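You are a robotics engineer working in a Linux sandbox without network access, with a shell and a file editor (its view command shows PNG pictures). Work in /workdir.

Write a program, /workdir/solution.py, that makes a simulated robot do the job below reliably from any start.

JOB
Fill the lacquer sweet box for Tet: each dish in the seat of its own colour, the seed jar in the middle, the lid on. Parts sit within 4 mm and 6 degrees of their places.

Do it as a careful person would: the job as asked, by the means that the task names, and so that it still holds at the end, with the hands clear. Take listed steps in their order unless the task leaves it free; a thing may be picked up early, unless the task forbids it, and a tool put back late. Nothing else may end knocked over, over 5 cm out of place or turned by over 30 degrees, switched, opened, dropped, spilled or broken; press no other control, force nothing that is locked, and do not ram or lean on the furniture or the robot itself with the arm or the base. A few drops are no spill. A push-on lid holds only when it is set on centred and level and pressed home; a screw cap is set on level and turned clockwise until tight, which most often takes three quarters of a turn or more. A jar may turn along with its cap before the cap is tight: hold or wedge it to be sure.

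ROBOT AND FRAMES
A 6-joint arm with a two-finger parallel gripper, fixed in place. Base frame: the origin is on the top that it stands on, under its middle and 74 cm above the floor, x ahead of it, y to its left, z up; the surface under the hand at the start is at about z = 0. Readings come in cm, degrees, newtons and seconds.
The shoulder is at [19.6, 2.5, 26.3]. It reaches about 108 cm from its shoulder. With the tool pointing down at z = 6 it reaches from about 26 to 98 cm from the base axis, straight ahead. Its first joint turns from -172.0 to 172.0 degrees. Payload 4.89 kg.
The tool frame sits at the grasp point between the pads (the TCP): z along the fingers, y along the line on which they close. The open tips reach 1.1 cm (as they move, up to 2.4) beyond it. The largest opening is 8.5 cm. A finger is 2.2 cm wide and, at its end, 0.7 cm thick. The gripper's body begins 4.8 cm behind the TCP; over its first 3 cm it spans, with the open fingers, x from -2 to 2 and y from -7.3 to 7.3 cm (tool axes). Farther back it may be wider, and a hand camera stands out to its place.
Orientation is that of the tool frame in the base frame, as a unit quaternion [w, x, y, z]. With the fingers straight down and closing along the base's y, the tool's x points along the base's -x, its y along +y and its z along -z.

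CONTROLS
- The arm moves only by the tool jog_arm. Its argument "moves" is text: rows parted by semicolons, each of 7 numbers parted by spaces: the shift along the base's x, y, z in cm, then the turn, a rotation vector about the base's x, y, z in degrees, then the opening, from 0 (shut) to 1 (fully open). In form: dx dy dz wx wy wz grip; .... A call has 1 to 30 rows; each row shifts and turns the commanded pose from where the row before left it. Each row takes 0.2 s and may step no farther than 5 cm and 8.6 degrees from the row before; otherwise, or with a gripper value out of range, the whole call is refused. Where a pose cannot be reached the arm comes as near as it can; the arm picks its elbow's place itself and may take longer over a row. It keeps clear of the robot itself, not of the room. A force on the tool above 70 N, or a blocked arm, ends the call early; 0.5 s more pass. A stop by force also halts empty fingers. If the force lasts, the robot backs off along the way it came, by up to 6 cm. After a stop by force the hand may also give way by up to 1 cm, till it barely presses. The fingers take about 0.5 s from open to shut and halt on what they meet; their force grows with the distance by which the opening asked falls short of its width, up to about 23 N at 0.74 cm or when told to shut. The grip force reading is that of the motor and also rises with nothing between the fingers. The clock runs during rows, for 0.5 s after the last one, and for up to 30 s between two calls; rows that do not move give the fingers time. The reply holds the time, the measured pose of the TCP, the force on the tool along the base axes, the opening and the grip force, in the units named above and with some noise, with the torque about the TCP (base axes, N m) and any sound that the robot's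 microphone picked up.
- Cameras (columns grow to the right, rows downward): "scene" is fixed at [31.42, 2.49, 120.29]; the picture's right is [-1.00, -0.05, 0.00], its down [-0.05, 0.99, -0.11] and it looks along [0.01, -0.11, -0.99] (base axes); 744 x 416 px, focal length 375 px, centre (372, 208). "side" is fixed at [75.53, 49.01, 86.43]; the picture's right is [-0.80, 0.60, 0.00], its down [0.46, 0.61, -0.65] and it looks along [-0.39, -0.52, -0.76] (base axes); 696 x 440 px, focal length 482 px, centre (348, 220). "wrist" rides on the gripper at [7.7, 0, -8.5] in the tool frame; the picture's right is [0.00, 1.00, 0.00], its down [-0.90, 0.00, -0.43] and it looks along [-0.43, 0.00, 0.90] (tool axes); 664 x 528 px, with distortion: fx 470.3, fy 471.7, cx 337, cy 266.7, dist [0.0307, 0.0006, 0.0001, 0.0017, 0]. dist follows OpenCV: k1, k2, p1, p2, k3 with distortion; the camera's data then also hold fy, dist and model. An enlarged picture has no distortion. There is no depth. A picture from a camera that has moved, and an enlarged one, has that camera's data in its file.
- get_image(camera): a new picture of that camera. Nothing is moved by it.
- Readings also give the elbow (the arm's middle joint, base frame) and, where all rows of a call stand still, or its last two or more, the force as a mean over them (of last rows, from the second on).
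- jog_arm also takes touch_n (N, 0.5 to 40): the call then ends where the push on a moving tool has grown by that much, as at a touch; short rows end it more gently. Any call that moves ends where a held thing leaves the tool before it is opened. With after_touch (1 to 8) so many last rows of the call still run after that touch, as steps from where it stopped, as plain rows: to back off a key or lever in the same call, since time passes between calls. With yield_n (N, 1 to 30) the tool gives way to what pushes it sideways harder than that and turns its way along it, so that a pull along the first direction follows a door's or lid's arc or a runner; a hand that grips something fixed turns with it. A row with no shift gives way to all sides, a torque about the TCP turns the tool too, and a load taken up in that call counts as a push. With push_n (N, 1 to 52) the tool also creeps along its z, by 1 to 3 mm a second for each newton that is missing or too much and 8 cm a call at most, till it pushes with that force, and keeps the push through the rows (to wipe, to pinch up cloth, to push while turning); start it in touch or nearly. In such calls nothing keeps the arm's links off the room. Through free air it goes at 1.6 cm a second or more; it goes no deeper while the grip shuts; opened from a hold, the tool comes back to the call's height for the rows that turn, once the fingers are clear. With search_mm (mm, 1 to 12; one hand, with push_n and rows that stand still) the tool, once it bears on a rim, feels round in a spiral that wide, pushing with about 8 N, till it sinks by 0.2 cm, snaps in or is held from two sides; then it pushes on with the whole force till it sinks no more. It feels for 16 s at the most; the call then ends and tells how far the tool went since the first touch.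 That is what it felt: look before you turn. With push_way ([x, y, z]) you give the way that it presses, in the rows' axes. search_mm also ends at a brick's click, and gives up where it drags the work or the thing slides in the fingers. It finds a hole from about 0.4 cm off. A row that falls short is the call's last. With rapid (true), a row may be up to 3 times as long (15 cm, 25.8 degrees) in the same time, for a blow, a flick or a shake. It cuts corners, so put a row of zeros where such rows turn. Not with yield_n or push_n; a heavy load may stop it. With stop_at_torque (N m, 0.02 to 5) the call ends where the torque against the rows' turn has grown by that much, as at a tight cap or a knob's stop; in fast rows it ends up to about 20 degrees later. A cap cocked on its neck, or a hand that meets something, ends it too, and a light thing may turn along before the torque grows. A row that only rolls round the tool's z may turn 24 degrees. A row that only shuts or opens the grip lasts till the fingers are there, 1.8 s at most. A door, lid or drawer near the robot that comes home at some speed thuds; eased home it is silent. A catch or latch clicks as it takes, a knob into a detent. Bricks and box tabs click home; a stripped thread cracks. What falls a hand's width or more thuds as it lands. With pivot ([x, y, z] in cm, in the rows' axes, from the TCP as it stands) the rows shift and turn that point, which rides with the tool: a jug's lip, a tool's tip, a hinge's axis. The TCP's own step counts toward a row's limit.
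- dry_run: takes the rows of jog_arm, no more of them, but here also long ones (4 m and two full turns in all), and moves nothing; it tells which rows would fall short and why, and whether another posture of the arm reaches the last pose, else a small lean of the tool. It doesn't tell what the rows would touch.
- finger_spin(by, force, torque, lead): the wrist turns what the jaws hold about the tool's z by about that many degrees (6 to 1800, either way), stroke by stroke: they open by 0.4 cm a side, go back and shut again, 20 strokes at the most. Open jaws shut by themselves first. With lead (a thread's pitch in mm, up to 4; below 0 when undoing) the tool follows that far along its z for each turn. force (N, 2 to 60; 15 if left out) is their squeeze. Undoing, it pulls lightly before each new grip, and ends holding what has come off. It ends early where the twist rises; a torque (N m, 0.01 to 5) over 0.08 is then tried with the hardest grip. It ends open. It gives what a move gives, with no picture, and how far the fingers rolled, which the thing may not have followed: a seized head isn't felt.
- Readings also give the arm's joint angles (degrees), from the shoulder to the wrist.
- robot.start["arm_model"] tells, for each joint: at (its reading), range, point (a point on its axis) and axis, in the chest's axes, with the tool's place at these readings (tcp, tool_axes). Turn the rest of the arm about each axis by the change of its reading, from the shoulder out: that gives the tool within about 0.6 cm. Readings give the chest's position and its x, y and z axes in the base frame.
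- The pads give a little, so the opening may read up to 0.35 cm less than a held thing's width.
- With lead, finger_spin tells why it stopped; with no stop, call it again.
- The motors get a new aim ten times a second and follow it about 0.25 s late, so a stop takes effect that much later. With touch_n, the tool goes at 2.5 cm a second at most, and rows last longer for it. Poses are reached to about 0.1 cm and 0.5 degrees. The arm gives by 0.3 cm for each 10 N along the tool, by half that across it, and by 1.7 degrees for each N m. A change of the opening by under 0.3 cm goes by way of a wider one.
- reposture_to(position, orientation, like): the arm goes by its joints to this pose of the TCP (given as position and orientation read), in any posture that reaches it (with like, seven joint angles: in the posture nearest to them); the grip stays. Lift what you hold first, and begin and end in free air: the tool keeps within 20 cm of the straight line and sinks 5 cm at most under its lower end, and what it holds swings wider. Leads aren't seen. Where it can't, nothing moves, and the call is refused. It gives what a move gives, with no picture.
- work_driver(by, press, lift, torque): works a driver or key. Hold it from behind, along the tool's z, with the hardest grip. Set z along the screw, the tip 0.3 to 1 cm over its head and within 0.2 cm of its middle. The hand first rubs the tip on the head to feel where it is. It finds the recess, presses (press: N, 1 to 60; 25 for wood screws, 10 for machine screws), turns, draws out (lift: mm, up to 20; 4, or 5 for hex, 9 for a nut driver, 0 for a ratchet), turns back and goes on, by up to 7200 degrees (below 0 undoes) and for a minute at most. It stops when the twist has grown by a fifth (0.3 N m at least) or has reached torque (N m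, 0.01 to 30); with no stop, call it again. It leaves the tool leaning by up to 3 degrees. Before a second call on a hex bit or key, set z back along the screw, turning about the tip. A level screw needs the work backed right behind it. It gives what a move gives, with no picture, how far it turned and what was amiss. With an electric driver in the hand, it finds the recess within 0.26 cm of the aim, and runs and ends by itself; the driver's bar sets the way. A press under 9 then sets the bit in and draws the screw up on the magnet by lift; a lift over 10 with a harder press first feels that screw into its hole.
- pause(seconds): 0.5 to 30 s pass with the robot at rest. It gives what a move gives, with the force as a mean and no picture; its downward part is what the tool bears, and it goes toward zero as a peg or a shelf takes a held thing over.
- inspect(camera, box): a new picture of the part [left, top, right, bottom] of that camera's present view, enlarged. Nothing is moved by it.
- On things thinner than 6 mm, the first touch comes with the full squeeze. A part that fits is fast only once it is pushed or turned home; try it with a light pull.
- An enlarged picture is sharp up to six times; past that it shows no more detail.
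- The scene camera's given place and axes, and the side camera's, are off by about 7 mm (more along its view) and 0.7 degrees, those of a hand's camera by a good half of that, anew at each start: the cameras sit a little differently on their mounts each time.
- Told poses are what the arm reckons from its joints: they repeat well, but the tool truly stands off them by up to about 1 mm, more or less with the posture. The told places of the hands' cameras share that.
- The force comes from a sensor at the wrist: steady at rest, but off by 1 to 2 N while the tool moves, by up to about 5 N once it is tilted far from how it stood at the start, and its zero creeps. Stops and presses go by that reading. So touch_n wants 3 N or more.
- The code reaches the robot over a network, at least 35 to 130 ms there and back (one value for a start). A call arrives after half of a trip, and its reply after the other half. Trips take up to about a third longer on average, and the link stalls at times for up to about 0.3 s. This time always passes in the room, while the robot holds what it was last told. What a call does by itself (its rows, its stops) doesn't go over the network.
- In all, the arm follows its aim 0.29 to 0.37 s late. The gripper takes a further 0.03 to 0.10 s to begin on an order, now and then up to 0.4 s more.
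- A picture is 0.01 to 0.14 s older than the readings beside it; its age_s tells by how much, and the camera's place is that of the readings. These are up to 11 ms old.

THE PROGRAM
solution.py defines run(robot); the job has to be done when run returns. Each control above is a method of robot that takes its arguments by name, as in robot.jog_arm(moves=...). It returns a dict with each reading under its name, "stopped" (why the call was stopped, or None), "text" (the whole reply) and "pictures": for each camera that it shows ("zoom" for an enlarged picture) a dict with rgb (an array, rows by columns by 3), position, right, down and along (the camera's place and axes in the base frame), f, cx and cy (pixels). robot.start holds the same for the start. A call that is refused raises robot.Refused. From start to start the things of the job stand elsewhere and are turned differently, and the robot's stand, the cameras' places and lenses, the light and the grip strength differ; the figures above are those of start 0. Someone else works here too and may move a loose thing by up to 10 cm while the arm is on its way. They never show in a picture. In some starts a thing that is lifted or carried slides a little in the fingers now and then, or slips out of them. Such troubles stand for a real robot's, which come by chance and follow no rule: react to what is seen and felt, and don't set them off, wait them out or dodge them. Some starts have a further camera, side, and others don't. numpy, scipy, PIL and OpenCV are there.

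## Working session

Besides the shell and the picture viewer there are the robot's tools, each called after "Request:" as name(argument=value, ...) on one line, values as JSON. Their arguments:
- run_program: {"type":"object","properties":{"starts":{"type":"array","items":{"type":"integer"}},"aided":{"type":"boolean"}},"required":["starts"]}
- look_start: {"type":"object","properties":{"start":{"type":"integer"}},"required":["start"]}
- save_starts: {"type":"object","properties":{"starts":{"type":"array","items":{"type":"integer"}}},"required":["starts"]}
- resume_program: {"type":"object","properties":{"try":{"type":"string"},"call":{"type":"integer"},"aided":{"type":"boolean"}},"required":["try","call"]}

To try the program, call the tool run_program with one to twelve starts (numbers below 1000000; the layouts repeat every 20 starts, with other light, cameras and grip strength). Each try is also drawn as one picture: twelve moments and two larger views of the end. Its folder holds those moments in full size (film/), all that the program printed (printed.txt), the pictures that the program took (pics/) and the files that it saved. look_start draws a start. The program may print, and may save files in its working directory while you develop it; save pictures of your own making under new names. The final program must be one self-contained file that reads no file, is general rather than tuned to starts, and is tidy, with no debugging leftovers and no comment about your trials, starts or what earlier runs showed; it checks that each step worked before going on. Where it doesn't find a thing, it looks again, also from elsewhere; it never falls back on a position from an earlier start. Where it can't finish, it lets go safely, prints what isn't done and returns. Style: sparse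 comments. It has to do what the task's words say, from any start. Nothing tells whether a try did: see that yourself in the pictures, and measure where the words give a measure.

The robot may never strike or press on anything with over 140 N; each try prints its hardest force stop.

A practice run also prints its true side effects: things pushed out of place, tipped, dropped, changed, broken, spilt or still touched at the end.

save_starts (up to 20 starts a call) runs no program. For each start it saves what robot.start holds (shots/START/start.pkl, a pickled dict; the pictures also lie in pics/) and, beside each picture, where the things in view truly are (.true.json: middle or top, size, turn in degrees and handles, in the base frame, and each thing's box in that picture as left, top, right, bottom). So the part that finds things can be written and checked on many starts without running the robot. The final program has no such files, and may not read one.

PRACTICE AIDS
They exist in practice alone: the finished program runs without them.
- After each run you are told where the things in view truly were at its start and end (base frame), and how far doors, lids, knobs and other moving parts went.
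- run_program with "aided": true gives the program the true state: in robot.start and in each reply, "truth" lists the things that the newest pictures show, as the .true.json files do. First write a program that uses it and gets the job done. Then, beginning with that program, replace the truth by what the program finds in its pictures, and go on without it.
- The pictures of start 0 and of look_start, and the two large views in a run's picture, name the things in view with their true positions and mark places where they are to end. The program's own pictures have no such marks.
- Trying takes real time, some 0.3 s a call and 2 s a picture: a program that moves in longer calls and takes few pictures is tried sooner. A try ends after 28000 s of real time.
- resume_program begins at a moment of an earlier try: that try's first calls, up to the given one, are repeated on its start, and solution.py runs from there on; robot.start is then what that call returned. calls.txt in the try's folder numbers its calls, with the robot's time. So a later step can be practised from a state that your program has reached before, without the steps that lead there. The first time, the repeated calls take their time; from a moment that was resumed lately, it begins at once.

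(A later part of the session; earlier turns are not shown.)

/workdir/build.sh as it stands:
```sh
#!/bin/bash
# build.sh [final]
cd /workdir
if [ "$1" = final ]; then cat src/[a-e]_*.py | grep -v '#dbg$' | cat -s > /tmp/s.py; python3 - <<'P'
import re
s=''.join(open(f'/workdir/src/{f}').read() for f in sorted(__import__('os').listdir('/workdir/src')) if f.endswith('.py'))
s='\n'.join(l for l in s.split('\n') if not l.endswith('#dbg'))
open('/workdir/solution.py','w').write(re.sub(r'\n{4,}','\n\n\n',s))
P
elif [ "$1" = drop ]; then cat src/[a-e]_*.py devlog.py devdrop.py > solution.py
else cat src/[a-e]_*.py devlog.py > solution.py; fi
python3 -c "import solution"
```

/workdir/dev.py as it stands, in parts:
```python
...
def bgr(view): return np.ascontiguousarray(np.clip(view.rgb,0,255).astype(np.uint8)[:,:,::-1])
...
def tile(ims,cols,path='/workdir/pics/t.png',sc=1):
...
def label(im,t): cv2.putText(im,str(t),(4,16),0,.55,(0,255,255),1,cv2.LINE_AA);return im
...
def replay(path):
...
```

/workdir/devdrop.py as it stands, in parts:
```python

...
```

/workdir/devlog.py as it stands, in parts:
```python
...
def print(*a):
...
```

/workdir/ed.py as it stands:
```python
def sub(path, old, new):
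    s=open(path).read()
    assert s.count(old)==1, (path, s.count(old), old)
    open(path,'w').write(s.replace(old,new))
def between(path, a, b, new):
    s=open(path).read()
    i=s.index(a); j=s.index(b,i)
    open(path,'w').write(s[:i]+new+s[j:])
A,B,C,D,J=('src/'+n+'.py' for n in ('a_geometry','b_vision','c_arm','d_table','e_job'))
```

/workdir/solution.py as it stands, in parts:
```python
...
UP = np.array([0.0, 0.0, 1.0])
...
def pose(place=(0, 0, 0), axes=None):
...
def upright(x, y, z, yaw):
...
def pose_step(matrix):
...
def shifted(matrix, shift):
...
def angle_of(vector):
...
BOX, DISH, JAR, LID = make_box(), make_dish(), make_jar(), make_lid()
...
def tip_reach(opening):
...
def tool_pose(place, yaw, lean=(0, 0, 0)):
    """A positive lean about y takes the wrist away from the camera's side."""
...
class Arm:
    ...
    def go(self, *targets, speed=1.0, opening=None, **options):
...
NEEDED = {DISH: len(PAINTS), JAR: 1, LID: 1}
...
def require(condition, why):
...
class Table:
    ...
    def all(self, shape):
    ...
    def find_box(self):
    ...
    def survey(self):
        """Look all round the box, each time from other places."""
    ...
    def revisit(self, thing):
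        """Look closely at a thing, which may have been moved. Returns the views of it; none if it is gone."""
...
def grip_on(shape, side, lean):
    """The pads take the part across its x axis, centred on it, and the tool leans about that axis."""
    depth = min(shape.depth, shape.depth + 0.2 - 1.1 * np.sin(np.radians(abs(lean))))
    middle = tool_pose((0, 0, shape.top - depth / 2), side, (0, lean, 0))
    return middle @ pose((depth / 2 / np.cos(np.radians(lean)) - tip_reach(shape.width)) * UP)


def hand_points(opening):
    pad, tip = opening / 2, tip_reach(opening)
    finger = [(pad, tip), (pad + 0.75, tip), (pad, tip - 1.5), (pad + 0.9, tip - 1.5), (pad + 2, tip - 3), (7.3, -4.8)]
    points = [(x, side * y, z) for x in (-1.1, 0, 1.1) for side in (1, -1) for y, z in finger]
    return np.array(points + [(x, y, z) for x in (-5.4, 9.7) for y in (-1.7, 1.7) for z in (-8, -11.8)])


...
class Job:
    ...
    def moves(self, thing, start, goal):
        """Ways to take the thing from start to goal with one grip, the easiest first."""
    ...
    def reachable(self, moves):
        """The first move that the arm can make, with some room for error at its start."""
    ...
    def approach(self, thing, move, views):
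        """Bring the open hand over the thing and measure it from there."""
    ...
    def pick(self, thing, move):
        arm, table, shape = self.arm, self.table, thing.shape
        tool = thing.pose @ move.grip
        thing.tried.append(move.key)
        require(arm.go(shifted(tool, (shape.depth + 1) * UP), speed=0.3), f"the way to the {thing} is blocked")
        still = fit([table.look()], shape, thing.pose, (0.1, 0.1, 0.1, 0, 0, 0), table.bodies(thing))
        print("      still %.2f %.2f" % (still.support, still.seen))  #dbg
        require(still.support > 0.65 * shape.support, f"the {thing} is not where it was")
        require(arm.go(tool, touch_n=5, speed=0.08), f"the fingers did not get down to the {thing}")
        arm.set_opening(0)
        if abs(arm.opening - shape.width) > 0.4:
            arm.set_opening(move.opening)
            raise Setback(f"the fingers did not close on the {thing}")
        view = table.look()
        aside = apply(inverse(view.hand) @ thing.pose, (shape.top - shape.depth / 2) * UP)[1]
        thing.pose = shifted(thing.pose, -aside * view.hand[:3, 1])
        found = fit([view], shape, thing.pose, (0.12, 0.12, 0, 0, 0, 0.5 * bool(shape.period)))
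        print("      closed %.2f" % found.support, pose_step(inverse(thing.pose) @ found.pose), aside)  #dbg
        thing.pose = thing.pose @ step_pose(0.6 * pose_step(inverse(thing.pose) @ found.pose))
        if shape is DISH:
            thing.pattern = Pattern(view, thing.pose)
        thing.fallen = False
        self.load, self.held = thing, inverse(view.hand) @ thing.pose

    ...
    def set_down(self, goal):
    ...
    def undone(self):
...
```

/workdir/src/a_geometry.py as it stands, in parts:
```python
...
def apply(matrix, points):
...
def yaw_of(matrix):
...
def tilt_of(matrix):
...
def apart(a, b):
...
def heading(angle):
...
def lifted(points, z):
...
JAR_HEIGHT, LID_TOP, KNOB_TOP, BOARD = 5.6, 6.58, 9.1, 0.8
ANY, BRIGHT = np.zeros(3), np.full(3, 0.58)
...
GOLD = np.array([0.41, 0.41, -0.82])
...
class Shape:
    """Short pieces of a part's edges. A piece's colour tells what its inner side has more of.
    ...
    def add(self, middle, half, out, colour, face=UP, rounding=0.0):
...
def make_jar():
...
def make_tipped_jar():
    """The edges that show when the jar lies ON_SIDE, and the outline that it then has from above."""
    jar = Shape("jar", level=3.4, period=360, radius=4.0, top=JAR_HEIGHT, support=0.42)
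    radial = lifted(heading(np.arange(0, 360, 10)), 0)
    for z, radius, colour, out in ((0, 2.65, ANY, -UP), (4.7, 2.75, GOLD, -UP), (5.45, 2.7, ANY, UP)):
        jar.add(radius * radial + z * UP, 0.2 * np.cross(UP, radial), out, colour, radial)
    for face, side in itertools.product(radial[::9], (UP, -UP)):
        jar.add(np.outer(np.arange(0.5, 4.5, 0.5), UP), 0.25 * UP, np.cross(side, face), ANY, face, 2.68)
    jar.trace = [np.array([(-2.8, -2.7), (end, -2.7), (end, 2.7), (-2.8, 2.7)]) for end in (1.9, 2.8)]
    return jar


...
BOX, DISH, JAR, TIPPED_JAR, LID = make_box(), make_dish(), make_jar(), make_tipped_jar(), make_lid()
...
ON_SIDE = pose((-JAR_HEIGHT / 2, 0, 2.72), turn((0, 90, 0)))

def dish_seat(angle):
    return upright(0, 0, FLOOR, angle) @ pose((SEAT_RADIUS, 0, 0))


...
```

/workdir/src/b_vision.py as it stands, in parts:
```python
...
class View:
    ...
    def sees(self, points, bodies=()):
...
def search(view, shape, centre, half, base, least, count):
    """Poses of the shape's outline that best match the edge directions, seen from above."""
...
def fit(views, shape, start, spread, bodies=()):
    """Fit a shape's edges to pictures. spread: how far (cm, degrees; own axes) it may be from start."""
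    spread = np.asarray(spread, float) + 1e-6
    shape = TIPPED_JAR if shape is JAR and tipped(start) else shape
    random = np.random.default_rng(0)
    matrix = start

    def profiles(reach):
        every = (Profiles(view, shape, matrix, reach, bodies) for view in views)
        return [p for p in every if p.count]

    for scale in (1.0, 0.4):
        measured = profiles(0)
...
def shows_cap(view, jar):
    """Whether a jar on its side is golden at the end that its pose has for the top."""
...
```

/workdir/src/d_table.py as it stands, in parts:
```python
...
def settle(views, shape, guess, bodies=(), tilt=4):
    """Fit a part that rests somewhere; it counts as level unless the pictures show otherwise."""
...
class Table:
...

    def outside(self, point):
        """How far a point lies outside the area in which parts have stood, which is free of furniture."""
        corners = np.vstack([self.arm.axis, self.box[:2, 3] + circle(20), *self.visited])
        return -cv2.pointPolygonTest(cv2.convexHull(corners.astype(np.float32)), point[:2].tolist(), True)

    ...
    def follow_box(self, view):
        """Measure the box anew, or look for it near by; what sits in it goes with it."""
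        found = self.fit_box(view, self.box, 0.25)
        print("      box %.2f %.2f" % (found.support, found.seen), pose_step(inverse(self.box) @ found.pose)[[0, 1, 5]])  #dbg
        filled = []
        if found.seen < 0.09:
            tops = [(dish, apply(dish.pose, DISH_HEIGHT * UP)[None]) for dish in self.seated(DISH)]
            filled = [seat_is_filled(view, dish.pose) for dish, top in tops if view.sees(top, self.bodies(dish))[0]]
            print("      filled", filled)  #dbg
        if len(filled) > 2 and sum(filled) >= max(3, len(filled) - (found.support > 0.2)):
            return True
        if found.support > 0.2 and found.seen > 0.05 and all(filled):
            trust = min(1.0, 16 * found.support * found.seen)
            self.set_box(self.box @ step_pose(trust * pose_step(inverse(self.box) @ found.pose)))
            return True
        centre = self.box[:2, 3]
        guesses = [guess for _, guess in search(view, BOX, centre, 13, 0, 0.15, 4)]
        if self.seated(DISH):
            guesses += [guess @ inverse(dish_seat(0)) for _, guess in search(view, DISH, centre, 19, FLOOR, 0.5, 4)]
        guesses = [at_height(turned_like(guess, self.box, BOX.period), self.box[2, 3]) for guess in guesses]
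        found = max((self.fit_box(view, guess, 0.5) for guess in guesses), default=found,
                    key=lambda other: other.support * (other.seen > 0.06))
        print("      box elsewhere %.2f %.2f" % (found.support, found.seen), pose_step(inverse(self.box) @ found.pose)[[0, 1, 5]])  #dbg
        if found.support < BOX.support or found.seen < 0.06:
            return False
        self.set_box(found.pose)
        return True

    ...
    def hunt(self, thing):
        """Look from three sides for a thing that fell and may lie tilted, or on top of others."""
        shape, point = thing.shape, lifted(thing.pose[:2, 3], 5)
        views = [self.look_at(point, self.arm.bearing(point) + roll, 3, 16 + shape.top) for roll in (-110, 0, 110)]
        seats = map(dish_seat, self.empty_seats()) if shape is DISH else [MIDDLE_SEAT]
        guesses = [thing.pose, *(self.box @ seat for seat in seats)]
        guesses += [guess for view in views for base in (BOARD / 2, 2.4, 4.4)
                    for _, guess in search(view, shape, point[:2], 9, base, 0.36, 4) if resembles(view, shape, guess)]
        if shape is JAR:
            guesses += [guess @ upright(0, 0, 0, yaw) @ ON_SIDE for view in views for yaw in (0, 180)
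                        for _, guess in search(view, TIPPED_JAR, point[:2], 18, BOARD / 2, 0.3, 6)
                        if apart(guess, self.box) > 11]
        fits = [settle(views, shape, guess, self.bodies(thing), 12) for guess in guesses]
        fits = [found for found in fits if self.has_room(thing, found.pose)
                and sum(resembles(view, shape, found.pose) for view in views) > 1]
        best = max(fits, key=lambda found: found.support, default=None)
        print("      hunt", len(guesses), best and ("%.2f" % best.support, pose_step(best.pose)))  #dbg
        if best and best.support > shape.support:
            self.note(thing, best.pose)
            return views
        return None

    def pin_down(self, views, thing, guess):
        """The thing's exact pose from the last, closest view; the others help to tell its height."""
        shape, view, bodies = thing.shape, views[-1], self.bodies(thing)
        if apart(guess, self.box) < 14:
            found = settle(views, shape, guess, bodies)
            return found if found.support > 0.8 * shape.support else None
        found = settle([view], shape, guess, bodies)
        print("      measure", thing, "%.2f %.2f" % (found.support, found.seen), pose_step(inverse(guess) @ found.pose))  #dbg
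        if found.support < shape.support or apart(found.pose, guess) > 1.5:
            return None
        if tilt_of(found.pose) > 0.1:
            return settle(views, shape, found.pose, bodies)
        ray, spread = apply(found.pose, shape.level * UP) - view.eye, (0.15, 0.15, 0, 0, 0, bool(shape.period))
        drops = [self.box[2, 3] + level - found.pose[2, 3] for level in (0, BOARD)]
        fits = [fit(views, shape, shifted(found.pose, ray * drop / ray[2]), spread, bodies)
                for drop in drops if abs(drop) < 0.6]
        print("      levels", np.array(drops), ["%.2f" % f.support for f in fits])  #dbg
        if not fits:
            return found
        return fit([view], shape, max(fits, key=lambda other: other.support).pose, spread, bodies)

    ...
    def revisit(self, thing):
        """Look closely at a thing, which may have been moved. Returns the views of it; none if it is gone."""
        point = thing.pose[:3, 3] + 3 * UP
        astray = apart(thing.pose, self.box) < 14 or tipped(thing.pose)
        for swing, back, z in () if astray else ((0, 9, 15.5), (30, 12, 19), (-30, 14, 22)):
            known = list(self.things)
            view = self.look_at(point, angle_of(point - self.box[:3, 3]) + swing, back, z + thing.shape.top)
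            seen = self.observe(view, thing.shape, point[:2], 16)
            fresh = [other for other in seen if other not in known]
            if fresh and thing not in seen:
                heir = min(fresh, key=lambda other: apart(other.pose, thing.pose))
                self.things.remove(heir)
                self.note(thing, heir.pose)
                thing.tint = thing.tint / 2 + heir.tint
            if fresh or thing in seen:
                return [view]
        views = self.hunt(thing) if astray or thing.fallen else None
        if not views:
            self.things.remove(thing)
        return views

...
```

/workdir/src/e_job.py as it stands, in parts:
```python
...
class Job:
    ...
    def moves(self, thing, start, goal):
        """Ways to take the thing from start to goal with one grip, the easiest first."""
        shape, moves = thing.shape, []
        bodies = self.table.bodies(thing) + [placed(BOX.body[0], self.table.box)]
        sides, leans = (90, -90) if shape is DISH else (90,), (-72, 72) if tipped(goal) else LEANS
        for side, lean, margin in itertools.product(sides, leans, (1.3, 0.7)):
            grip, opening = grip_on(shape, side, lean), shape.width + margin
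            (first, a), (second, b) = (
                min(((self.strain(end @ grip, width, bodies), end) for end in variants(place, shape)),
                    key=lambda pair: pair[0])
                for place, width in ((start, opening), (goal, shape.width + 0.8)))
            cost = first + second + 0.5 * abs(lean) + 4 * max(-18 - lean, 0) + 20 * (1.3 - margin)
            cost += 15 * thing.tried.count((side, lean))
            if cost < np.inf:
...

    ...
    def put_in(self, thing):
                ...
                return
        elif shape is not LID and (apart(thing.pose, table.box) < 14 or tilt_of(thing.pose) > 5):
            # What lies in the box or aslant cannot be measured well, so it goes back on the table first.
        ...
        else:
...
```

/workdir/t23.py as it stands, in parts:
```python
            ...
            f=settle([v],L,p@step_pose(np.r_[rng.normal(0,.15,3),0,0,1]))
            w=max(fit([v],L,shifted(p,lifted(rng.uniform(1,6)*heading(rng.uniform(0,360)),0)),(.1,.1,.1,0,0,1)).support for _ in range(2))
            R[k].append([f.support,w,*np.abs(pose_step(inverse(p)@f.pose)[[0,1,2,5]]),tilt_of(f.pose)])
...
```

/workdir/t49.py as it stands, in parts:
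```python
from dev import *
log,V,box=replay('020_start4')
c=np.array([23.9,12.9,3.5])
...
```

```bash
cd /workdir && python3 - <<'E'
from ed import *
between(J,'''    depth = min(shape.depth, shape.depth + 0.2''','''

def hand_points''','''    if abs(lean) == 90:
        height, beyond = shape.top / 2, 1.2
    else:
        depth = min(shape.depth, shape.depth + 0.2 - 1.1 * np.sin(np.radians(abs(lean))))
        height, beyond = shape.top - depth / 2, depth / 2 / np.cos(np.radians(lean))
    return tool_pose(height * UP, side, (0, lean, 0)) @ pose((beyond - tip_reach(shape.width)) * UP)
''')
sub(J,"(-72, 72) if tipped(goal)","(90, -90) if tipped(goal)")
sub(J,'''require(arm.go(shifted(tool, (shape.depth + 1) * UP), speed=0.3), f"the way to the {thing} is blocked")''',
'''above = shifted(tool, (shape.depth + (3.5 if tipped(thing.pose) else 1)) * UP)
        require(arm.go(above, speed=0.3), f"the way to the {thing} is blocked")''')
E
python3 t50.py
cat > devtip.py <<'E'

del NEEDED[DISH]; del NEEDED[LID]
_rng = np.random.default_rng()
_work = Job.work
def _tip_work(self):
    table = self.table
    table.find_box(); table.find_box = lambda: None
    table.survey(); table.surveys = 4
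    for round_ in range(3):
        jar = table.all(JAR)[0]
        jar.seat = None; jar.setbacks = 0; jar.tried.clear(); self.blocked.clear()
        views = table.revisit(jar)
        if not views: return
        if round_ == 0: home = jar.pose
        for _ in range(60):
            goal = upright(*(home[:2, 3] + _rng.normal(0, 2, 2)), home[2, 3], _rng.uniform(0, 360)) @ ON_SIDE
            global tipped
            keep, tipped = tipped, lambda m: False
            move = self.reachable(self.moves(jar, jar.pose, goal))
            tipped = keep
            if move: break
        else: return
        self.approach(jar, move, views); self.pick(jar, move); self.set_down(move.goal)
        if round_ != 1:
            views = table.revisit(jar)
            for _ in range(60):
                goal = upright(*(home[:2, 3] + _rng.normal(0, 2, 2)), home[2, 3], _rng.uniform(0, 360)) @ ON_SIDE
                move = views and self.reachable(self.moves(jar, jar.pose, goal))
                if move:
                    self.approach(jar, move, views); self.pick(jar, move); self.set_down(move.goal); break
        print("TIPPED", pose_step(jar.pose)[:3], "cap towards %.0f" % angle_of(jar.pose[:2, 2]))
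        jar.pose, jar.fallen = upright(*(jar.pose[:2, 3] + _rng.normal(0, 4, 2)), 0.4, 0), True
        jar.tried.clear()
        _work(self)
        print("RESULT", self.undone()[-2:])
        if jar.seat is None: return
Job.work = _tip_work
E
sed -i 's#^else cat src#elif [ "$1" = tip ]; then cat src/[a-e]_*.py devlog.py devtip.py > solution.py\nelse cat src#' build.sh; ./build.sh tip
```

```text
0 [51.8 11.6] --/-90(365) --/90(100) --/90(91) --/90(88) --/90(83) --/90(78) 46(25)/90(77) 46(30)/90(78) 46(37)/90(79) 46(38)/90(81) --/90(86) --/90(100)
4 [18.5 19.5] --/-- --/-- --/-- --/-- --/-- --/-- --/-- --/-- --/-- --/-- --/-- 39(29)/--
5 [51.2 23.3] --/-90(365) --/90(106) --/90(93) --/90(89) --/90(84) --/90(79) 46(39)/90(77) 46(25)/90(78) --/90(79) --/90(80) 46(31)/90(81) --/90(88)
9 [38.9 44.3] --/90(94) --/-90(365) --/90(105) --/90(92) --/90(90) --/90(85) 46(48)/90(79) 46(25)/90(77) 46(36)/90(78) 46(26)/90(79) 46(28)/90(80) --/90(85)
10 [49.2  3.2] --/90(85) --/90(72) --/90(67) --/90(62) 46(34)/90(59) 46(38)/90(58) --/90(58) --/90(59) --/90(60) 46(32)/90(61) --/90(65) --/90(82)
13 [56.5  1.4] --/90(98) --/90(86) --/90(81) --/90(77) --/90(72) 46(25)/90(70) --/90(70) --/90(71) --/90(72) 46(38)/90(73) --/90(78) --/90(95)
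```

Request:
run_program(starts=[0,9,13], aided=true)

```text
start 0: the program ran to its end; ended at 974 s after 394 calls; force stops 0; side effects: none; picture: runs/021_start0/film.png
truly, at the start (base frame, cm): lacquer sweet box middle [33.0, -8.0, 1.6], turned 90.0 degrees; blue sweet dish middle [56.5, -59.2, 1.8], turned -116.0 degrees; red sweet dish middle [48.7, -44.9, 1.8], turned -127.0 degrees; white sweet dish middle [52.7, -23.8, 1.8], turned -98.0 degrees; green sweet dish middle [19.8, -32.0, 2.6], turned -14.0 degrees; pink sweet dish middle [17.5, -50.0, 2.6], turned -2.0 degrees; yellow sweet dish middle [32.0, -30.8, 2.6], turned 108.0 degrees; seed jar middle [51.8, 11.6, 2.8], turned 96.0 degrees; lacquer lid middle [31.6, 26.6, 5.4], turned 89.0 degrees; racket charging dock middle [7.0, -64.0, 30.1], turned -180.0 degrees; bamboo board middle [27.5, -40.8, 0.6], turned 85.0 degrees
truly, at the end (base frame, cm): lacquer sweet box middle [33.0, -8.0, 1.6], turned 90.0 degrees; blue sweet dish middle [56.5, -59.2, 1.8], turned -116.0 degrees; red sweet dish middle [48.7, -44.9, 1.8], turned -127.0 degrees; white sweet dish middle [52.7, -23.8, 1.8], turned -98.0 degrees; green sweet dish middle [19.8, -32.0, 2.6], turned -14.0 degrees; pink sweet dish middle [17.5, -50.0, 2.6], turned -2.0 degrees; yellow sweet dish middle [32.0, -30.8, 2.6], turned 108.0 degrees; seed jar middle [32.9, -8.0, 4.4], turned -82.0 degrees; lacquer lid middle [31.6, 26.6, 5.4], turned 89.0 degrees; bamboo board middle [27.5, -40.8, 0.6], turned 85.0 degrees; bamboo board middle [30.4, 23.1, 0.6], turned 89.0 degrees
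 86 TIPPED [47.32 10.76  2.72] cap towards 7
154 the jar is not where it was
181 RESULT ['white dish', 'lid']
204 TIPPED [49.74 15.33  2.66] cap towards -62
263 RESULT ['white dish', 'lid']
309 TIPPED [50.    9.86  2.69] cap towards 160
393 RESULT ['white dish', 'lid']
394 Not in place: red dish, yellow dish, green dish, blue dish, pink dish, white dish, lid
real 1265 s cpu 163 s

start 9: the program ran to its end; ended at 244 s after 108 calls; force stops 0; side effects: none; picture: runs/021_start9/film.png
truly, at the start (base frame, cm): lacquer sweet box middle [28.3, 17.3, 1.6], turned 134.0 degrees; blue sweet dish middle [60.2, -4.9, 2.6], turned 152.0 degrees; red sweet dish middle [63.8, 5.6, 1.8], turned 129.0 degrees; white sweet dish middle [55.6, 19.3, 1.8], turned -104.0 degrees; green sweet dish middle [79.6, -2.6, 1.8], turned -17.0 degrees; pink sweet dish middle [52.5, -17.8, 2.6], turned 54.0 degrees; yellow sweet dish middle [39.4, -9.4, 2.6], turned -79.0 degrees; seed jar middle [38.9, 44.3, 2.8], turned 7.0 degrees; lacquer lid middle [3.7, 41.9, 5.4], turned 135.0 degrees; bamboo board middle [5.3, 38.5, 0.6], turned 135.0 degrees
truly, at the end (base frame, cm): lacquer sweet box middle [28.3, 17.3, 1.6], turned 134.0 degrees; blue sweet dish middle [60.2, -4.9, 2.6], turned 152.0 degrees; red sweet dish middle [63.8, 5.6, 1.8], turned 129.0 degrees; white sweet dish middle [55.6, 19.3, 1.8], turned -104.0 degrees; green sweet dish middle [79.6, -2.6, 1.8], turned -17.0 degrees; pink sweet dish middle [52.5, -17.8, 2.6], turned 54.0 degrees; yellow sweet dish middle [39.4, -9.4, 2.6], turned -79.0 degrees; seed jar middle [43.1, 43.0, 2.7], turned 176.0 degrees; lacquer lid middle [3.7, 41.9, 5.4], turned 135.0 degrees; bamboo board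 middle [49.0, -6.1, 0.6], turned 138.0 degrees; bamboo board middle [5.3, 38.5, 0.6], turned 135.0 degrees
 82 TIPPED [42.69 45.47  2.91] cap towards -94
107 RESULT ['jar', 'lid']
108 Not in place: red dish, yellow dish, green dish, blue dish, pink dish, white dish, jar, lid
real 356 s cpu 49 s

start 13: the program ran to its end; ended at 93 s after 48 calls; force stops 0; side effects: none; picture: runs/021_start13/film.png
truly, at the start (base frame, cm): lacquer sweet box middle [39.8, -7.5, 1.6], turned 90.0 degrees; blue sweet dish middle [40.0, -50.0, 2.6], turned 90.0 degrees; red sweet dish middle [40.0, -39.5, 2.6], turned -90.0 degrees; white sweet dish middle [57.1, -18.0, 1.8], turned -8.0 degrees; green sweet dish middle [52.0, -44.3, 1.8], turned 48.0 degrees; pink sweet dish middle [25.3, -48.0, 2.6], turned -150.0 degrees; yellow sweet dish middle [25.8, -28.2, 2.6], turned 79.0 degrees; seed jar middle [56.5, 1.4, 2.8], turned -150.0 degrees; lacquer lid middle [32.7, 27.4, 5.4], turned 89.0 degrees; bamboo board middle [31.5, 23.9, 0.6], turned 89.0 degrees
truly, at the end (base frame, cm): lacquer sweet box middle [39.8, -7.5, 1.6], turned 90.0 degrees; blue sweet dish middle [40.0, -50.0, 2.6], turned 90.0 degrees; red sweet dish middle [40.0, -39.5, 2.6], turned -90.0 degrees; white sweet dish middle [57.1, -18.0, 1.8], turned -8.0 degrees; green sweet dish middle [52.0, -44.3, 1.8], turned 48.0 degrees; pink sweet dish middle [25.3, -48.0, 2.6], turned -150.0 degrees; yellow sweet dish middle [25.8, -28.2, 2.6], turned 79.0 degrees; seed jar middle [59.4, -7.1, 2.8], turned -151.0 degrees; lacquer lid middle [32.7, 27.4, 5.4], turned 89.0 degrees; bamboo board middle [31.5, 23.9, 0.6], turned 89.0 degrees; bamboo board middle [31.0, -39.5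, 0.6], turned 90.0 degrees
 47 the jar is not where it was
 48 Not in place: red dish, yellow dish, green dish, blue dish, pink dish, white dish, jar, lid
real 139 s cpu 17 s
```

```bash
cd /workdir && awk '$1>=86 && $1<=182' runs/021_start0/trace.txt | cut -c1-170 | grep -v -E "levels|box 0|filled"| head -50; echo; awk '$1>=82' runs/021_start9/trace.txt | cut -c1-170 | grep -v -E "levels|box 0|filled"| head -20; cat > t51.py <<'E'
from dev import *
ims=[]
log,V,box=replay('021_start9')
for k,(v,T) in V.items():
    if k>78: print(k,T['seed jar']['centre'],T['seed jar']['tilt']); ims.append(label(bgr(v),k))
tile(ims[:8],4,sc=0.55)
E
python3 t51.py
```

```text
 86 TIPPED [47.32 10.76  2.72] cap towards 7
101       hunt 38 ('0.51', array([47.2 , 10.83,  2.66, -5.91, 89.41,  5.96]))
101 == jar [0. 0. 0. 0. 0. 0.] ('seed', array([-0.12, -0.1 , -0.02, -0.  ]))
104       spot [ 50.19 -13.18]
106    move False (90, -90) cost 336 6.8 clear 24.6
109       measure jar 0.47 1.00 [-0.07 -0.32 -0.21 -1.12 -0.02  0.  ]
109       near ('seed', array([-0.09, -0.09, -0.02, -0.  ]))
111       still 0.44 1.00
114       closed 0.33 [-0.01  0.07 -0.    0.    0.   -0.  ] 0.008291194683941292
118       down [-0.01 -0.75  0.02  0.1  -0.05 -0.2 ] [ 0.2  0.  -1.2]
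129       hunt 51 ('0.56', array([ 50.31, -15.93,   2.56, -88.08,  -0.  ,  -0.31]))
129 == jar [0. 0. 0. 0. 0. 0.] ('seed', array([ 0.02, -0.13, -0.04,  0.  ]))
131    move False (90, 39) cost 24 6.8 clear 15.3
135       measure jar 0.70 1.00 [ 0.15  0.82  0.08  3.25 -0.45  0.01]
135       near ('seed', array([ 0.01, -0.14, -0.03, -0.  ]))
137       still 0.48 1.00
140       closed 0.00 [ 0.  0. -0.  0.  0.  0.] 0.023012825413422103
144       down [-0.01  0.04  0.8   0.13  0.03 -0.05] [-0.2 -1.5  1.6]
150 == jar [0. 0. 0. 0. 0. 0.] ('seed', array([-0.  , -0.14,  0.03,  0.  ]))
151    move True (90, -10) cost 7 6.8 clear 25.3
154       measure jar 0.00 1.00 [-0.09  0.07  0.07  0.    0.    0.  ]
154 the jar is not where it was
160 == jar [0. 0. 0. 0. 0. 0.] ('seed', array([ 0.21, -0.01, -0.18, -0.  ]))
161    move True (90, -10) cost 8 6.8 clear 25.2
164       measure jar 0.57 1.00 [ 0.03 -0.04  0.03  0.    0.    0.  ]
164       near ('seed', array([ 0.08, -0.05, -0.03, -0.  ]))
166       still 0.57 1.00
169       closed 0.49 [-0.01 -0.01 -0.   -0.   -0.    0.  ] -0.056518821298876754
173       held 0.57 0.61 [-0.    0.1  -0.04 -0.   -0.    0.  ] 5.48
176       held 0.60 0.56 [ 0.    0.11 -0.06 -0.   -0.   -0.  ] 5.48
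178       down [ 0.01 -0.02 -0.04 -0.14 -0.13  0.21] [ 1.2  0.7 -0.9]
181       sits jar 0.53 1.00 [ 0.   -0.   -0.05  0.    0.   -0.  ]
181 RESULT ['white dish', 'lid']

 82 TIPPED [42.69 45.47  2.91] cap towards -94
 95       scan 64.98313016108682 2
107       hunt 51 ('0.24', array([ 31.27,  66.62,   3.86, -32.03,  85.82,  32.02]))
107 == jar [0. 0. 0. 0. 0. 0.] ('seed', array([-1.44,  8.92,  0.5 ,  0.  ]))
107 RESULT ['jar', 'lid']
108 Not in place: red dish, yellow dish, green dish, blue dish, pink dish, white dish, jar, lid
85 [43.1, 43.0, 2.7] 89
87 [43.1, 43.0, 2.7] 89
89 [43.1, 43.0, 2.7] 89
91 [43.1, 43.0, 2.7] 89
93 [43.1, 43.0, 2.7] 89
95 [43.1, 43.0, 2.7] 89
97 [43.1, 43.0, 2.7] 89
99 [43.1, 43.0, 2.7] 89
101 [43.1, 43.0, 2.7] 89
103 [43.1, 43.0, 2.7] 89
105 [43.1, 43.0, 2.7] 89
107 [43.1, 43.0, 2.7] 89
```

View /workdir/pics/t.png

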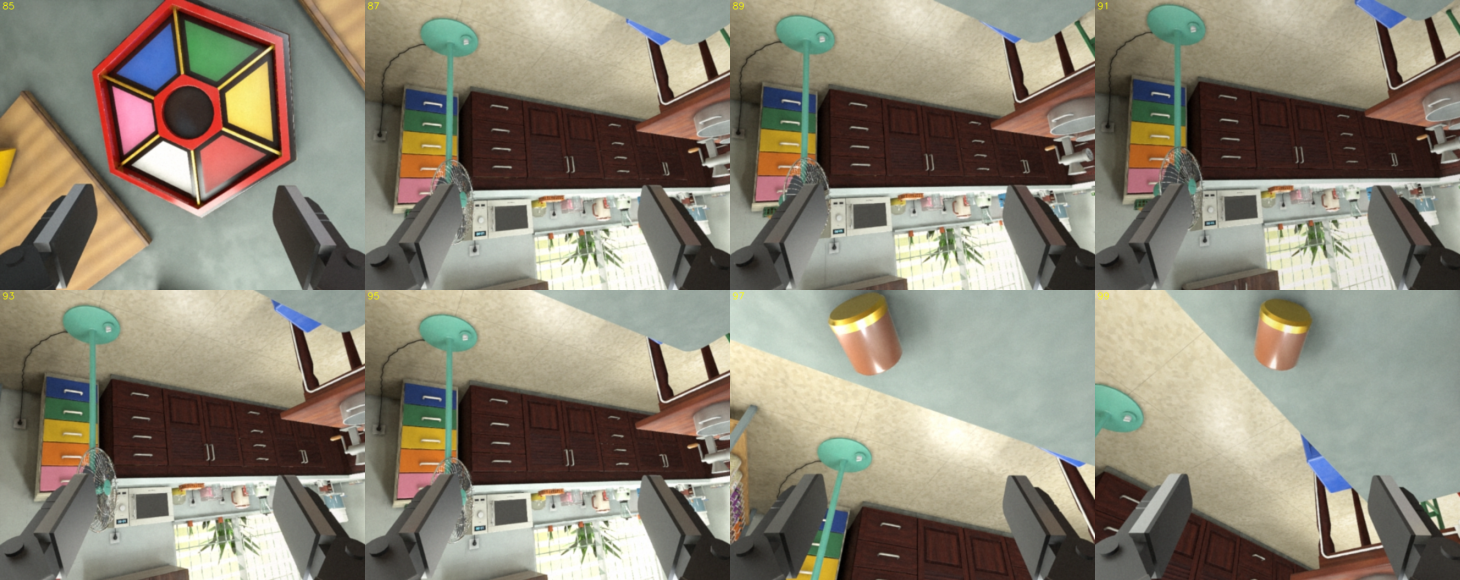

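```bash
cd /workdir && cat > t52.py <<'E'
from dev import *
ims=[]
log,V,box=replay('021_start9')
for k in (97,103,105,107): ims.append(label(bgr(V[k][0]),k))
c=np.array([43.1,43.0,2.7])
for k in (103,105,107):
    v=V[k][0]; print(k,v.sees(c[None]),[(round(s,2),(g[:2,3]-c[:2]).round(1),yaw_of(g).round()) for s,g in search(v,TIPPED_JAR,c[:2],18,BOARD/2,0.3,6)])
log,V,box=replay('021_start0')
for k in (140,150,154,164): ims.append(label(bgr(V[k][0]),k))
tile(ims[:8],4,path='/workdir/pics/t2.png',sc=0.55)
E
python3 t52.py
```

```text
103 [ True] [(0.5, array([-0.1, -0.4]), np.float64(172.0)), (0.38, array([-1.3,  2.9]), np.float64(136.0)), (0.36, array([10.7,  5.3]), np.float64(44.0)), (0.36, array([14.4,  1.5]), np.float64(48.0)), (0.31, array([0.3, 1.7]), np.float64(-8.0))]
105 [ True] [(0.65, array([-0.1,  0. ]), np.float64(176.0)), (0.41, array([-2.7,  0.5]), np.float64(168.0)), (0.34, array([-4.3,  1.5]), np.float64(156.0)), (0.32, array([ 2.3, -0.1]), np.float64(172.0))]
107 [ True] [(0.69, array([ 0.5, -0.1]), np.float64(-4.0)), (0.41, array([ 3. , -0.1]), np.float64(0.0)), (0.36, array([-0.3, 15.9]), np.float64(-44.0)), (0.34, array([-1.9,  0.2]), np.float64(164.0)), (0.33, array([ 0.2, 17.9]), np.float64(140.0))]
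```

View /workdir/pics/t2.png

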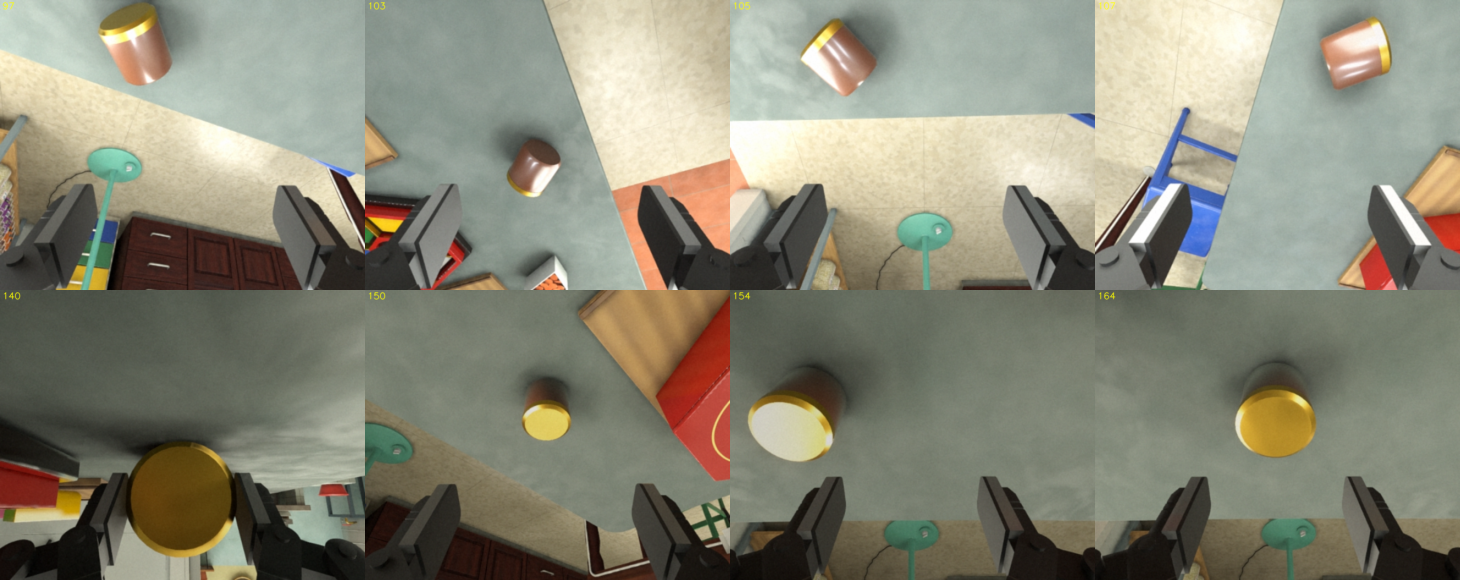

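```bash
cd /workdir && python3 - <<'E'
from ed import *
sub(D,'''            guesses += [guess @ upright(0, 0, 0, yaw) @ ON_SIDE for view in views for yaw in (0, 180)
                        for _, guess in search(view, TIPPED_JAR, point[:2], 18, BOARD / 2, 0.3, 6)
                        if apart(guess, self.box) > 11]''','''            guesses += [guess @ upright(0, 0, 0, yaw) @ ON_SIDE for view in views
                        for _, guess in search(view, TIPPED_JAR, point[:2], 18, BOARD / 2, 0.33, 6)
                        for yaw in range(0, 360, 90) if apart(guess, self.box) > 11]''')
sub('devtip.py','range(3)','range(2)')
E
./build.sh tip
```

```text
(no output)
```

Request:
run_program(starts=[9,10,5], aided=true)

```text
start 9: the program ran to its end; ended at 629 s after 281 calls; force stops 0; side effects: none; picture: runs/022_start9/film.png
truly, at the start (base frame, cm): lacquer sweet box middle [28.3, 17.3, 1.6], turned 134.0 degrees; blue sweet dish middle [60.2, -4.9, 2.6], turned 152.0 degrees; red sweet dish middle [63.8, 5.6, 1.8], turned 129.0 degrees; white sweet dish middle [55.6, 19.3, 1.8], turned -104.0 degrees; green sweet dish middle [79.6, -2.6, 1.8], turned -17.0 degrees; pink sweet dish middle [52.5, -17.8, 2.6], turned 54.0 degrees; yellow sweet dish middle [39.4, -9.4, 2.6], turned -79.0 degrees; seed jar middle [38.9, 44.3, 2.8], turned 7.0 degrees; lacquer lid middle [3.7, 41.9, 5.4], turned 135.0 degrees; bamboo board middle [5.3, 38.5, 0.6], turned 135.0 degrees
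truly, at the end (base frame, cm): lacquer sweet box middle [28.3, 17.3, 1.6], turned 134.0 degrees; blue sweet dish middle [60.2, -4.9, 2.6], turned 152.0 degrees; red sweet dish middle [63.8, 5.6, 1.8], turned 129.0 degrees; white sweet dish middle [55.6, 19.3, 1.8], turned -104.0 degrees; green sweet dish middle [79.6, -2.6, 1.8], turned -17.0 degrees; pink sweet dish middle [52.5, -17.8, 2.6], turned 54.0 degrees; yellow sweet dish middle [39.4, -9.4, 2.6], turned -79.0 degrees; seed jar middle [28.2, 17.2, 4.4], turned 100.0 degrees; lacquer lid middle [3.7, 41.9, 5.4], turned 135.0 degrees; bamboo board middle [49.0, -6.1, 0.6], turned 138.0 degrees; bamboo board middle [5.3, 38.5, 0.6], turned 135.0 degrees
 83 TIPPED [34.45 39.41  2.86] cap towards -20
104 the jar is not where it was
157 RESULT ['white dish', 'lid']
178 TIPPED [42.3  43.87  2.74] cap towards -179
199 the jar is not where it was
227 the jar is not where it was
280 RESULT ['white dish', 'lid']
281 Not in place: red dish, yellow dish, green dish, blue dish, pink dish, white dish, lid
real 832 s cpu 95 s

start 10: the program ran to its end; ended at 586 s after 255 calls; force stops 0; side effects: none; picture: runs/022_start10/film.png
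truly, at the start (base frame, cm): lacquer sweet box middle [33.0, -3.0, 1.6], turned 90.0 degrees; blue sweet dish middle [50.9, -30.6, 1.8], turned -14.0 degrees; red sweet dish middle [28.9, -41.1, 2.6], turned -35.0 degrees; white sweet dish middle [37.2, -29.5, 2.6], turned 77.0 degrees; green sweet dish middle [46.4, -46.3, 1.8], turned -131.0 degrees; pink sweet dish middle [16.8, -41.7, 2.6], turned 99.0 degrees; yellow sweet dish middle [22.2, -27.2, 2.6], turned 132.0 degrees; seed jar middle [49.2, 3.2, 2.8], turned 172.0 degrees; lacquer lid middle [34.1, 32.0, 5.4], turned 8.0 degrees; bamboo board middle [27.1, -35.7, 0.6], turned 81.0 degrees
truly, at the end (base frame, cm): lacquer sweet box middle [33.0, -3.0, 1.6], turned 90.0 degrees; blue sweet dish middle [50.9, -30.6, 1.8], turned -14.0 degrees; red sweet dish middle [28.9, -41.1, 2.6], turned -35.0 degrees; white sweet dish middle [37.2, -29.5, 2.6], turned 77.0 degrees; green sweet dish middle [46.4, -46.3, 1.8], turned -131.0 degrees; pink sweet dish middle [16.8, -41.7, 2.6], turned 99.0 degrees; yellow sweet dish middle [22.2, -27.2, 2.6], turned 132.0 degrees; seed jar middle [33.0, -3.0, 4.4], turned 135.0 degrees; lacquer lid middle [34.1, 32.0, 5.4], turned 8.0 degrees; bamboo board middle [31.0, 28.5, 0.6], turned 90.0 degrees; bamboo board middle [27.1, -35.7, 0.6], turned 81.0 degrees
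 80 TIPPED [52.58  5.78  2.74] cap towards -164
148 the jar is not where it was
175 RESULT ['white dish', 'lid']
197 TIPPED [47.56  4.95  2.68] cap towards -86
254 RESULT ['white dish', 'lid']
255 Not in place: red dish, yellow dish, green dish, blue dish, pink dish, white dish, lid
real 756 s cpu 76 s

start 5: the program ran to its end; ended at 621 s after 259 calls; force stops 0; side effects: none; picture: runs/022_start5/film.png
truly, at the start (base frame, cm): lacquer sweet box middle [44.8, 1.9, 1.6], turned -165.0 degrees; blue sweet dish middle [44.0, -35.4, 2.3], turned -55.0 degrees; red sweet dish middle [55.9, -23.1, 1.8], turned 100.0 degrees; white sweet dish middle [17.9, -26.2, 2.6], turned 136.0 degrees; green sweet dish middle [29.0, -45.1, 2.6], turned -167.0 degrees; pink sweet dish middle [28.9, -32.4, 2.6], turned 105.0 degrees; yellow sweet dish middle [35.8, -21.5, 2.6], turned 132.0 degrees; seed jar middle [51.2, 23.3, 2.8], turned 117.0 degrees; lacquer lid middle [32.2, 37.0, 5.4], turned 90.0 degrees; bamboo board middle [28.4, -32.5, 0.6], turned 105.0 degrees
truly, at the end (base frame, cm): lacquer sweet box middle [44.8, 1.9, 1.6], turned -165.0 degrees; blue sweet dish middle [44.0, -35.4, 2.3], turned -55.0 degrees; red sweet dish middle [55.9, -23.1, 1.8], turned 100.0 degrees; white sweet dish middle [17.9, -26.2, 2.6], turned 136.0 degrees; green sweet dish middle [29.0, -45.1, 2.6], turned -167.0 degrees; pink sweet dish middle [28.9, -32.4, 2.6], turned 105.0 degrees; yellow sweet dish middle [35.8, -21.5, 2.6], turned 132.0 degrees; seed jar middle [62.9, 2.2, 2.7], turned -152.0 degrees; lacquer lid middle [32.2, 37.0, 5.4], turned 90.0 degrees; bamboo board middle [31.0, 33.5, 0.6], turned 90.0 degrees; bamboo board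 middle [28.4, -32.5, 0.6], turned 105.0 degrees
 79 TIPPED [48.91 18.59  2.7 ] cap towards 104
128 the jar is not where it was
146 the jar is not where it was
164 the jar is not where it was
182 the jar is not where it was
200 the jar is not where it was
218 the jar is not where it was
236 the jar is not where it was
254 the jar is not where it was
258 RESULT ['jar', 'lid']
259 Not in place: red dish, yellow dish, green dish, blue dish, pink dish, white dish, jar, lid
real 776 s cpu 123 s
```

```bash
cd /workdir && for s in 5 9 10; do grep -B5 "not where" runs/022_start$s/trace.txt | cut -c1-150 | grep -v -E "levels|box 0|filled|==|^--" | head -12; echo; done; cat > t53.py <<'E'
from dev import *
ims=[]
for p,ks in (('022_start5',(125,126,127,128,146)),('022_start9',(102,103,104,199,227))):
    log,V,box=replay(p)
    for k in ks:
        if k in V: ims.append(label(bgr(V[k][0]),k)); print(p,k,V[k][1]['seed jar']['centre'])
tile(ims[:8],4,sc=0.55)
E
python3 t53.py
```

```text
122       hunt 48 ('0.53', array([ 64.37,  -0.48,   2.74, -90.29,  52.46,  90.66]))
124    move False (90, 46) cost 26 6.8 clear 14.8
128       measure jar 0.39 1.00 [0.01 0.07 0.68 2.94 0.69 0.01]
128 the jar is not where it was
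140       hunt 49 ('0.54', array([ 64.38,  -0.47,   2.72, -90.32,  52.26,  90.88]))
142    move False (90, 46) cost 26 6.8 clear 14.8
146       measure jar 0.23 1.00 [ 0.11  0.2  -0.05 -3.08 -0.04  0.  ]
146 the jar is not where it was
158       hunt 53 ('0.52', array([ 64.38,  -0.47,   2.72, -90.22,  52.21,  90.94]))
160    move False (90, 46) cost 26 6.8 clear 14.9
164       measure jar 0.23 1.00 [ 0.16  0.02 -0.15 -3.99 -0.06  0.  ]
164 the jar is not where it was

 99       hunt 68 ('0.62', array([ 34.04,  39.41,   2.69,  15.86,  87.87, -16.13]))
101    move False (90, 46) cost 49 6.8 clear 18.6
104       measure jar 0.41 1.00 [-0.28  0.16  0.83 -0.19  0.45  0.  ]
104 the jar is not where it was
193       hunt 54 ('0.50', array([  42.43,   43.82,    2.67,  126.21,    1.36, -127.11]))
195    move False (90, 46) cost 36 6.8 clear 13.4
199       measure jar 0.30 1.00 [ 0.17  0.33  0.8   3.85 -0.16  0.01]
199 the jar is not where it was
215       scan 56.400338925741416 34
221       hunt 45 ('0.52', array([  42.45,   43.83,    2.66,  125.74,    1.69, -127.25]))
223    move False (90, 46) cost 35 6.8 clear 13.5
227       measure jar 0.28 1.00 [ 0.16  0.32  0.98  3.68 -0.21  0.  ]

138       down [-0.    0.01  0.7   0.21  0.23  0.04] [0.5 0.7 0.4]
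145    move True (90, -10) cost 8 6.8 clear 25.2
148       measure jar 0.03 1.00 [ 0.2  -0.85 -1.11 -0.    0.   -0.  ]
148 the jar is not where it was

022_start5 128 [62.9, 2.2, 2.7]
022_start5 146 [62.9, 2.2, 2.7]
022_start9 104 [36.7, 38.4, 2.7]
022_start9 199 [39.4, 43.9, 2.7]
022_start9 227 [39.4, 43.9, 2.7]
```

```bash
cd /workdir && python3 - <<'E'
from ed import *
between(A,'''    jar = Shape("jar", level=3.4''','''        jar.add(radius * radial''','''    jar = make_jar()
    jar.level, jar.period, jar.radius = 3.4, 360, 4.0
    radial = lifted(heading(np.arange(0, 360, 10)), 0)
    for z, radius, colour in ((0, 2.65, ANY), (4.7, 2.75, GOLD)):
''')
sub(A,"0.2 * np.cross(UP, radial), out, colour, radial)","0.2 * np.cross(UP, radial), -UP, colour, radial)")
sub(D,'''        if apart(guess, self.box) < 14:
            found = settle(views''','''        if self.astray(guess):
            found = settle(views''')
sub(D,'''        astray = apart(thing.pose, self.box) < 14 or tipped(thing.pose)
''','''        astray = self.astray(thing.pose)
''')
sub(D,'''    def outside(self, point):''','''    def astray(self, matrix):
        return apart(matrix, self.box) < 14 or tipped(matrix)

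    def outside(self, point):''')
sub(J,"(apart(thing.pose, table.box) < 14 or tilt_of(thing.pose) > 5)","(table.astray(thing.pose) or tilt_of(thing.pose) > 5)")
E
cat > t54.py <<'E'
from dev import *
for p,ks,k2 in (('022_start5',(118,120,122),128),('022_start5',(136,138,140),146),('022_start9',(95,97,99),104),('022_start9',(189,191,193),199),('020_start4',(432,434,436),429),('021_start9',(103,105,107),97)):
    log,V,box=replay(p)
    views=[V[k][0] for k in ks]; c=np.array(V[ks[-1]][1]['seed jar']['centre'])
    fits=[settle(views,JAR,g@upright(0,0,0,y)@ON_SIDE) for v in views for _,g in search(v,TIPPED_JAR,c[:2],8,BOARD/2,.33,2) for y in range(0,360,90)]
    fits.sort(key=lambda f:-f.support)
    print(p,[('%.2f'%f.support,round(angle_of(f.pose[:2,2])),int(sum(shows_cap(v,f.pose) for v in views))) for f in fits[:8]])
    f=[f for f in fits if sum(shows_cap(v,f.pose) for v in views)>1][0]
    g=settle(views+[V[k2][0]],JAR,f.pose); s=fit([V[k2][0]],JAR,g.pose,(.1,.1,.1,0,0,0))
    print('   ','%.2f %.2f'%(g.support,s.support),apply(g.pose,2.8*UP)-c)
E
python3 t54.py
```

```text
022_start5 [('0.42', -61, 0), ('0.42', -60, 0), ('0.42', 120, 3), ('0.41', -61, 0), ('0.41', 120, 3), ('0.37', 120, 3), ('0.21', 26, 1), ('0.21', -152, 1)]
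    0.44 0.46 [ 0.1  -0.22 -0.05]
022_start5 [('0.43', -60, 0), ('0.43', -60, 0), ('0.42', -60, 0), ('0.37', 120, 3), ('0.37', 120, 3), ('0.37', 120, 3), ('0.19', -151, 1), ('0.19', 27, 1)]
    0.43 0.44 [ 0.09 -0.23 -0.06]
022_start9 [('0.49', -20, 3), ('0.49', -20, 3), ('0.49', -20, 3), ('0.42', 159, 0), ('0.42', 159, 0), ('0.42', 159, 0), ('0.21', 60, 1), ('0.20', 70, 1)]
    0.49 0.60 [-0.01 -0.02 -0.05]
022_start9 [('0.46', -178, 3), ('0.46', -179, 3), ('0.44', -179, 3), ('0.38', 1, 0), ('0.37', 1, 0), ('0.35', 1, 0), ('0.21', 89, 1), ('0.20', -88, 2)]
    0.39 0.45 [ 0.08 -0.12 -0.  ]
020_start4 [('0.56', -51, 2), ('0.54', -52, 2), ('0.44', 128, 0), ('0.43', 128, 0), ('0.17', -126, 0), ('0.17', -129, 0), ('0.16', 168, 0), ('0.16', -102, 0)]
    0.45 0.41 [ 0.13  0.07 -0.2 ]
021_start9 [('0.44', -94, 2), ('0.44', -94, 2), ('0.43', -94, 2), ('0.42', 87, 0), ('0.42', 87, 0), ('0.42', 87, 0), ('0.17', -6, 0), ('0.17', -5, 0)]
    0.48 0.50 [ 0.18  0.   -0.09]
```

```bash
cd /workdir && python3 - <<'E'
from ed import *
sub(A,"jar.level, jar.period, jar.radius = 3.4, 360, 4.0","jar.level, jar.period, jar.radius, jar.support = 3.4, 360, 4.0, 0.31")
sub(A,'''def dish_seat(angle):''','''def as_seen(shape, matrix):
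    return TIPPED_JAR if shape is JAR and tipped(matrix) else shape


def dish_seat(angle):''')
sub(B,"    shape = TIPPED_JAR if shape is JAR and tipped(start) else shape\n","    shape = as_seen(shape, start)\n")
sub(D,"if best and best.support > shape.support:","if best and best.support > as_seen(shape, best.pose).support:")
sub(D,"return found if found.support > 0.8 * shape.support else None","return found if found.support > 0.8 * as_seen(shape, guess).support else None")
E
./build.sh tip
```

```text
(no output)
```

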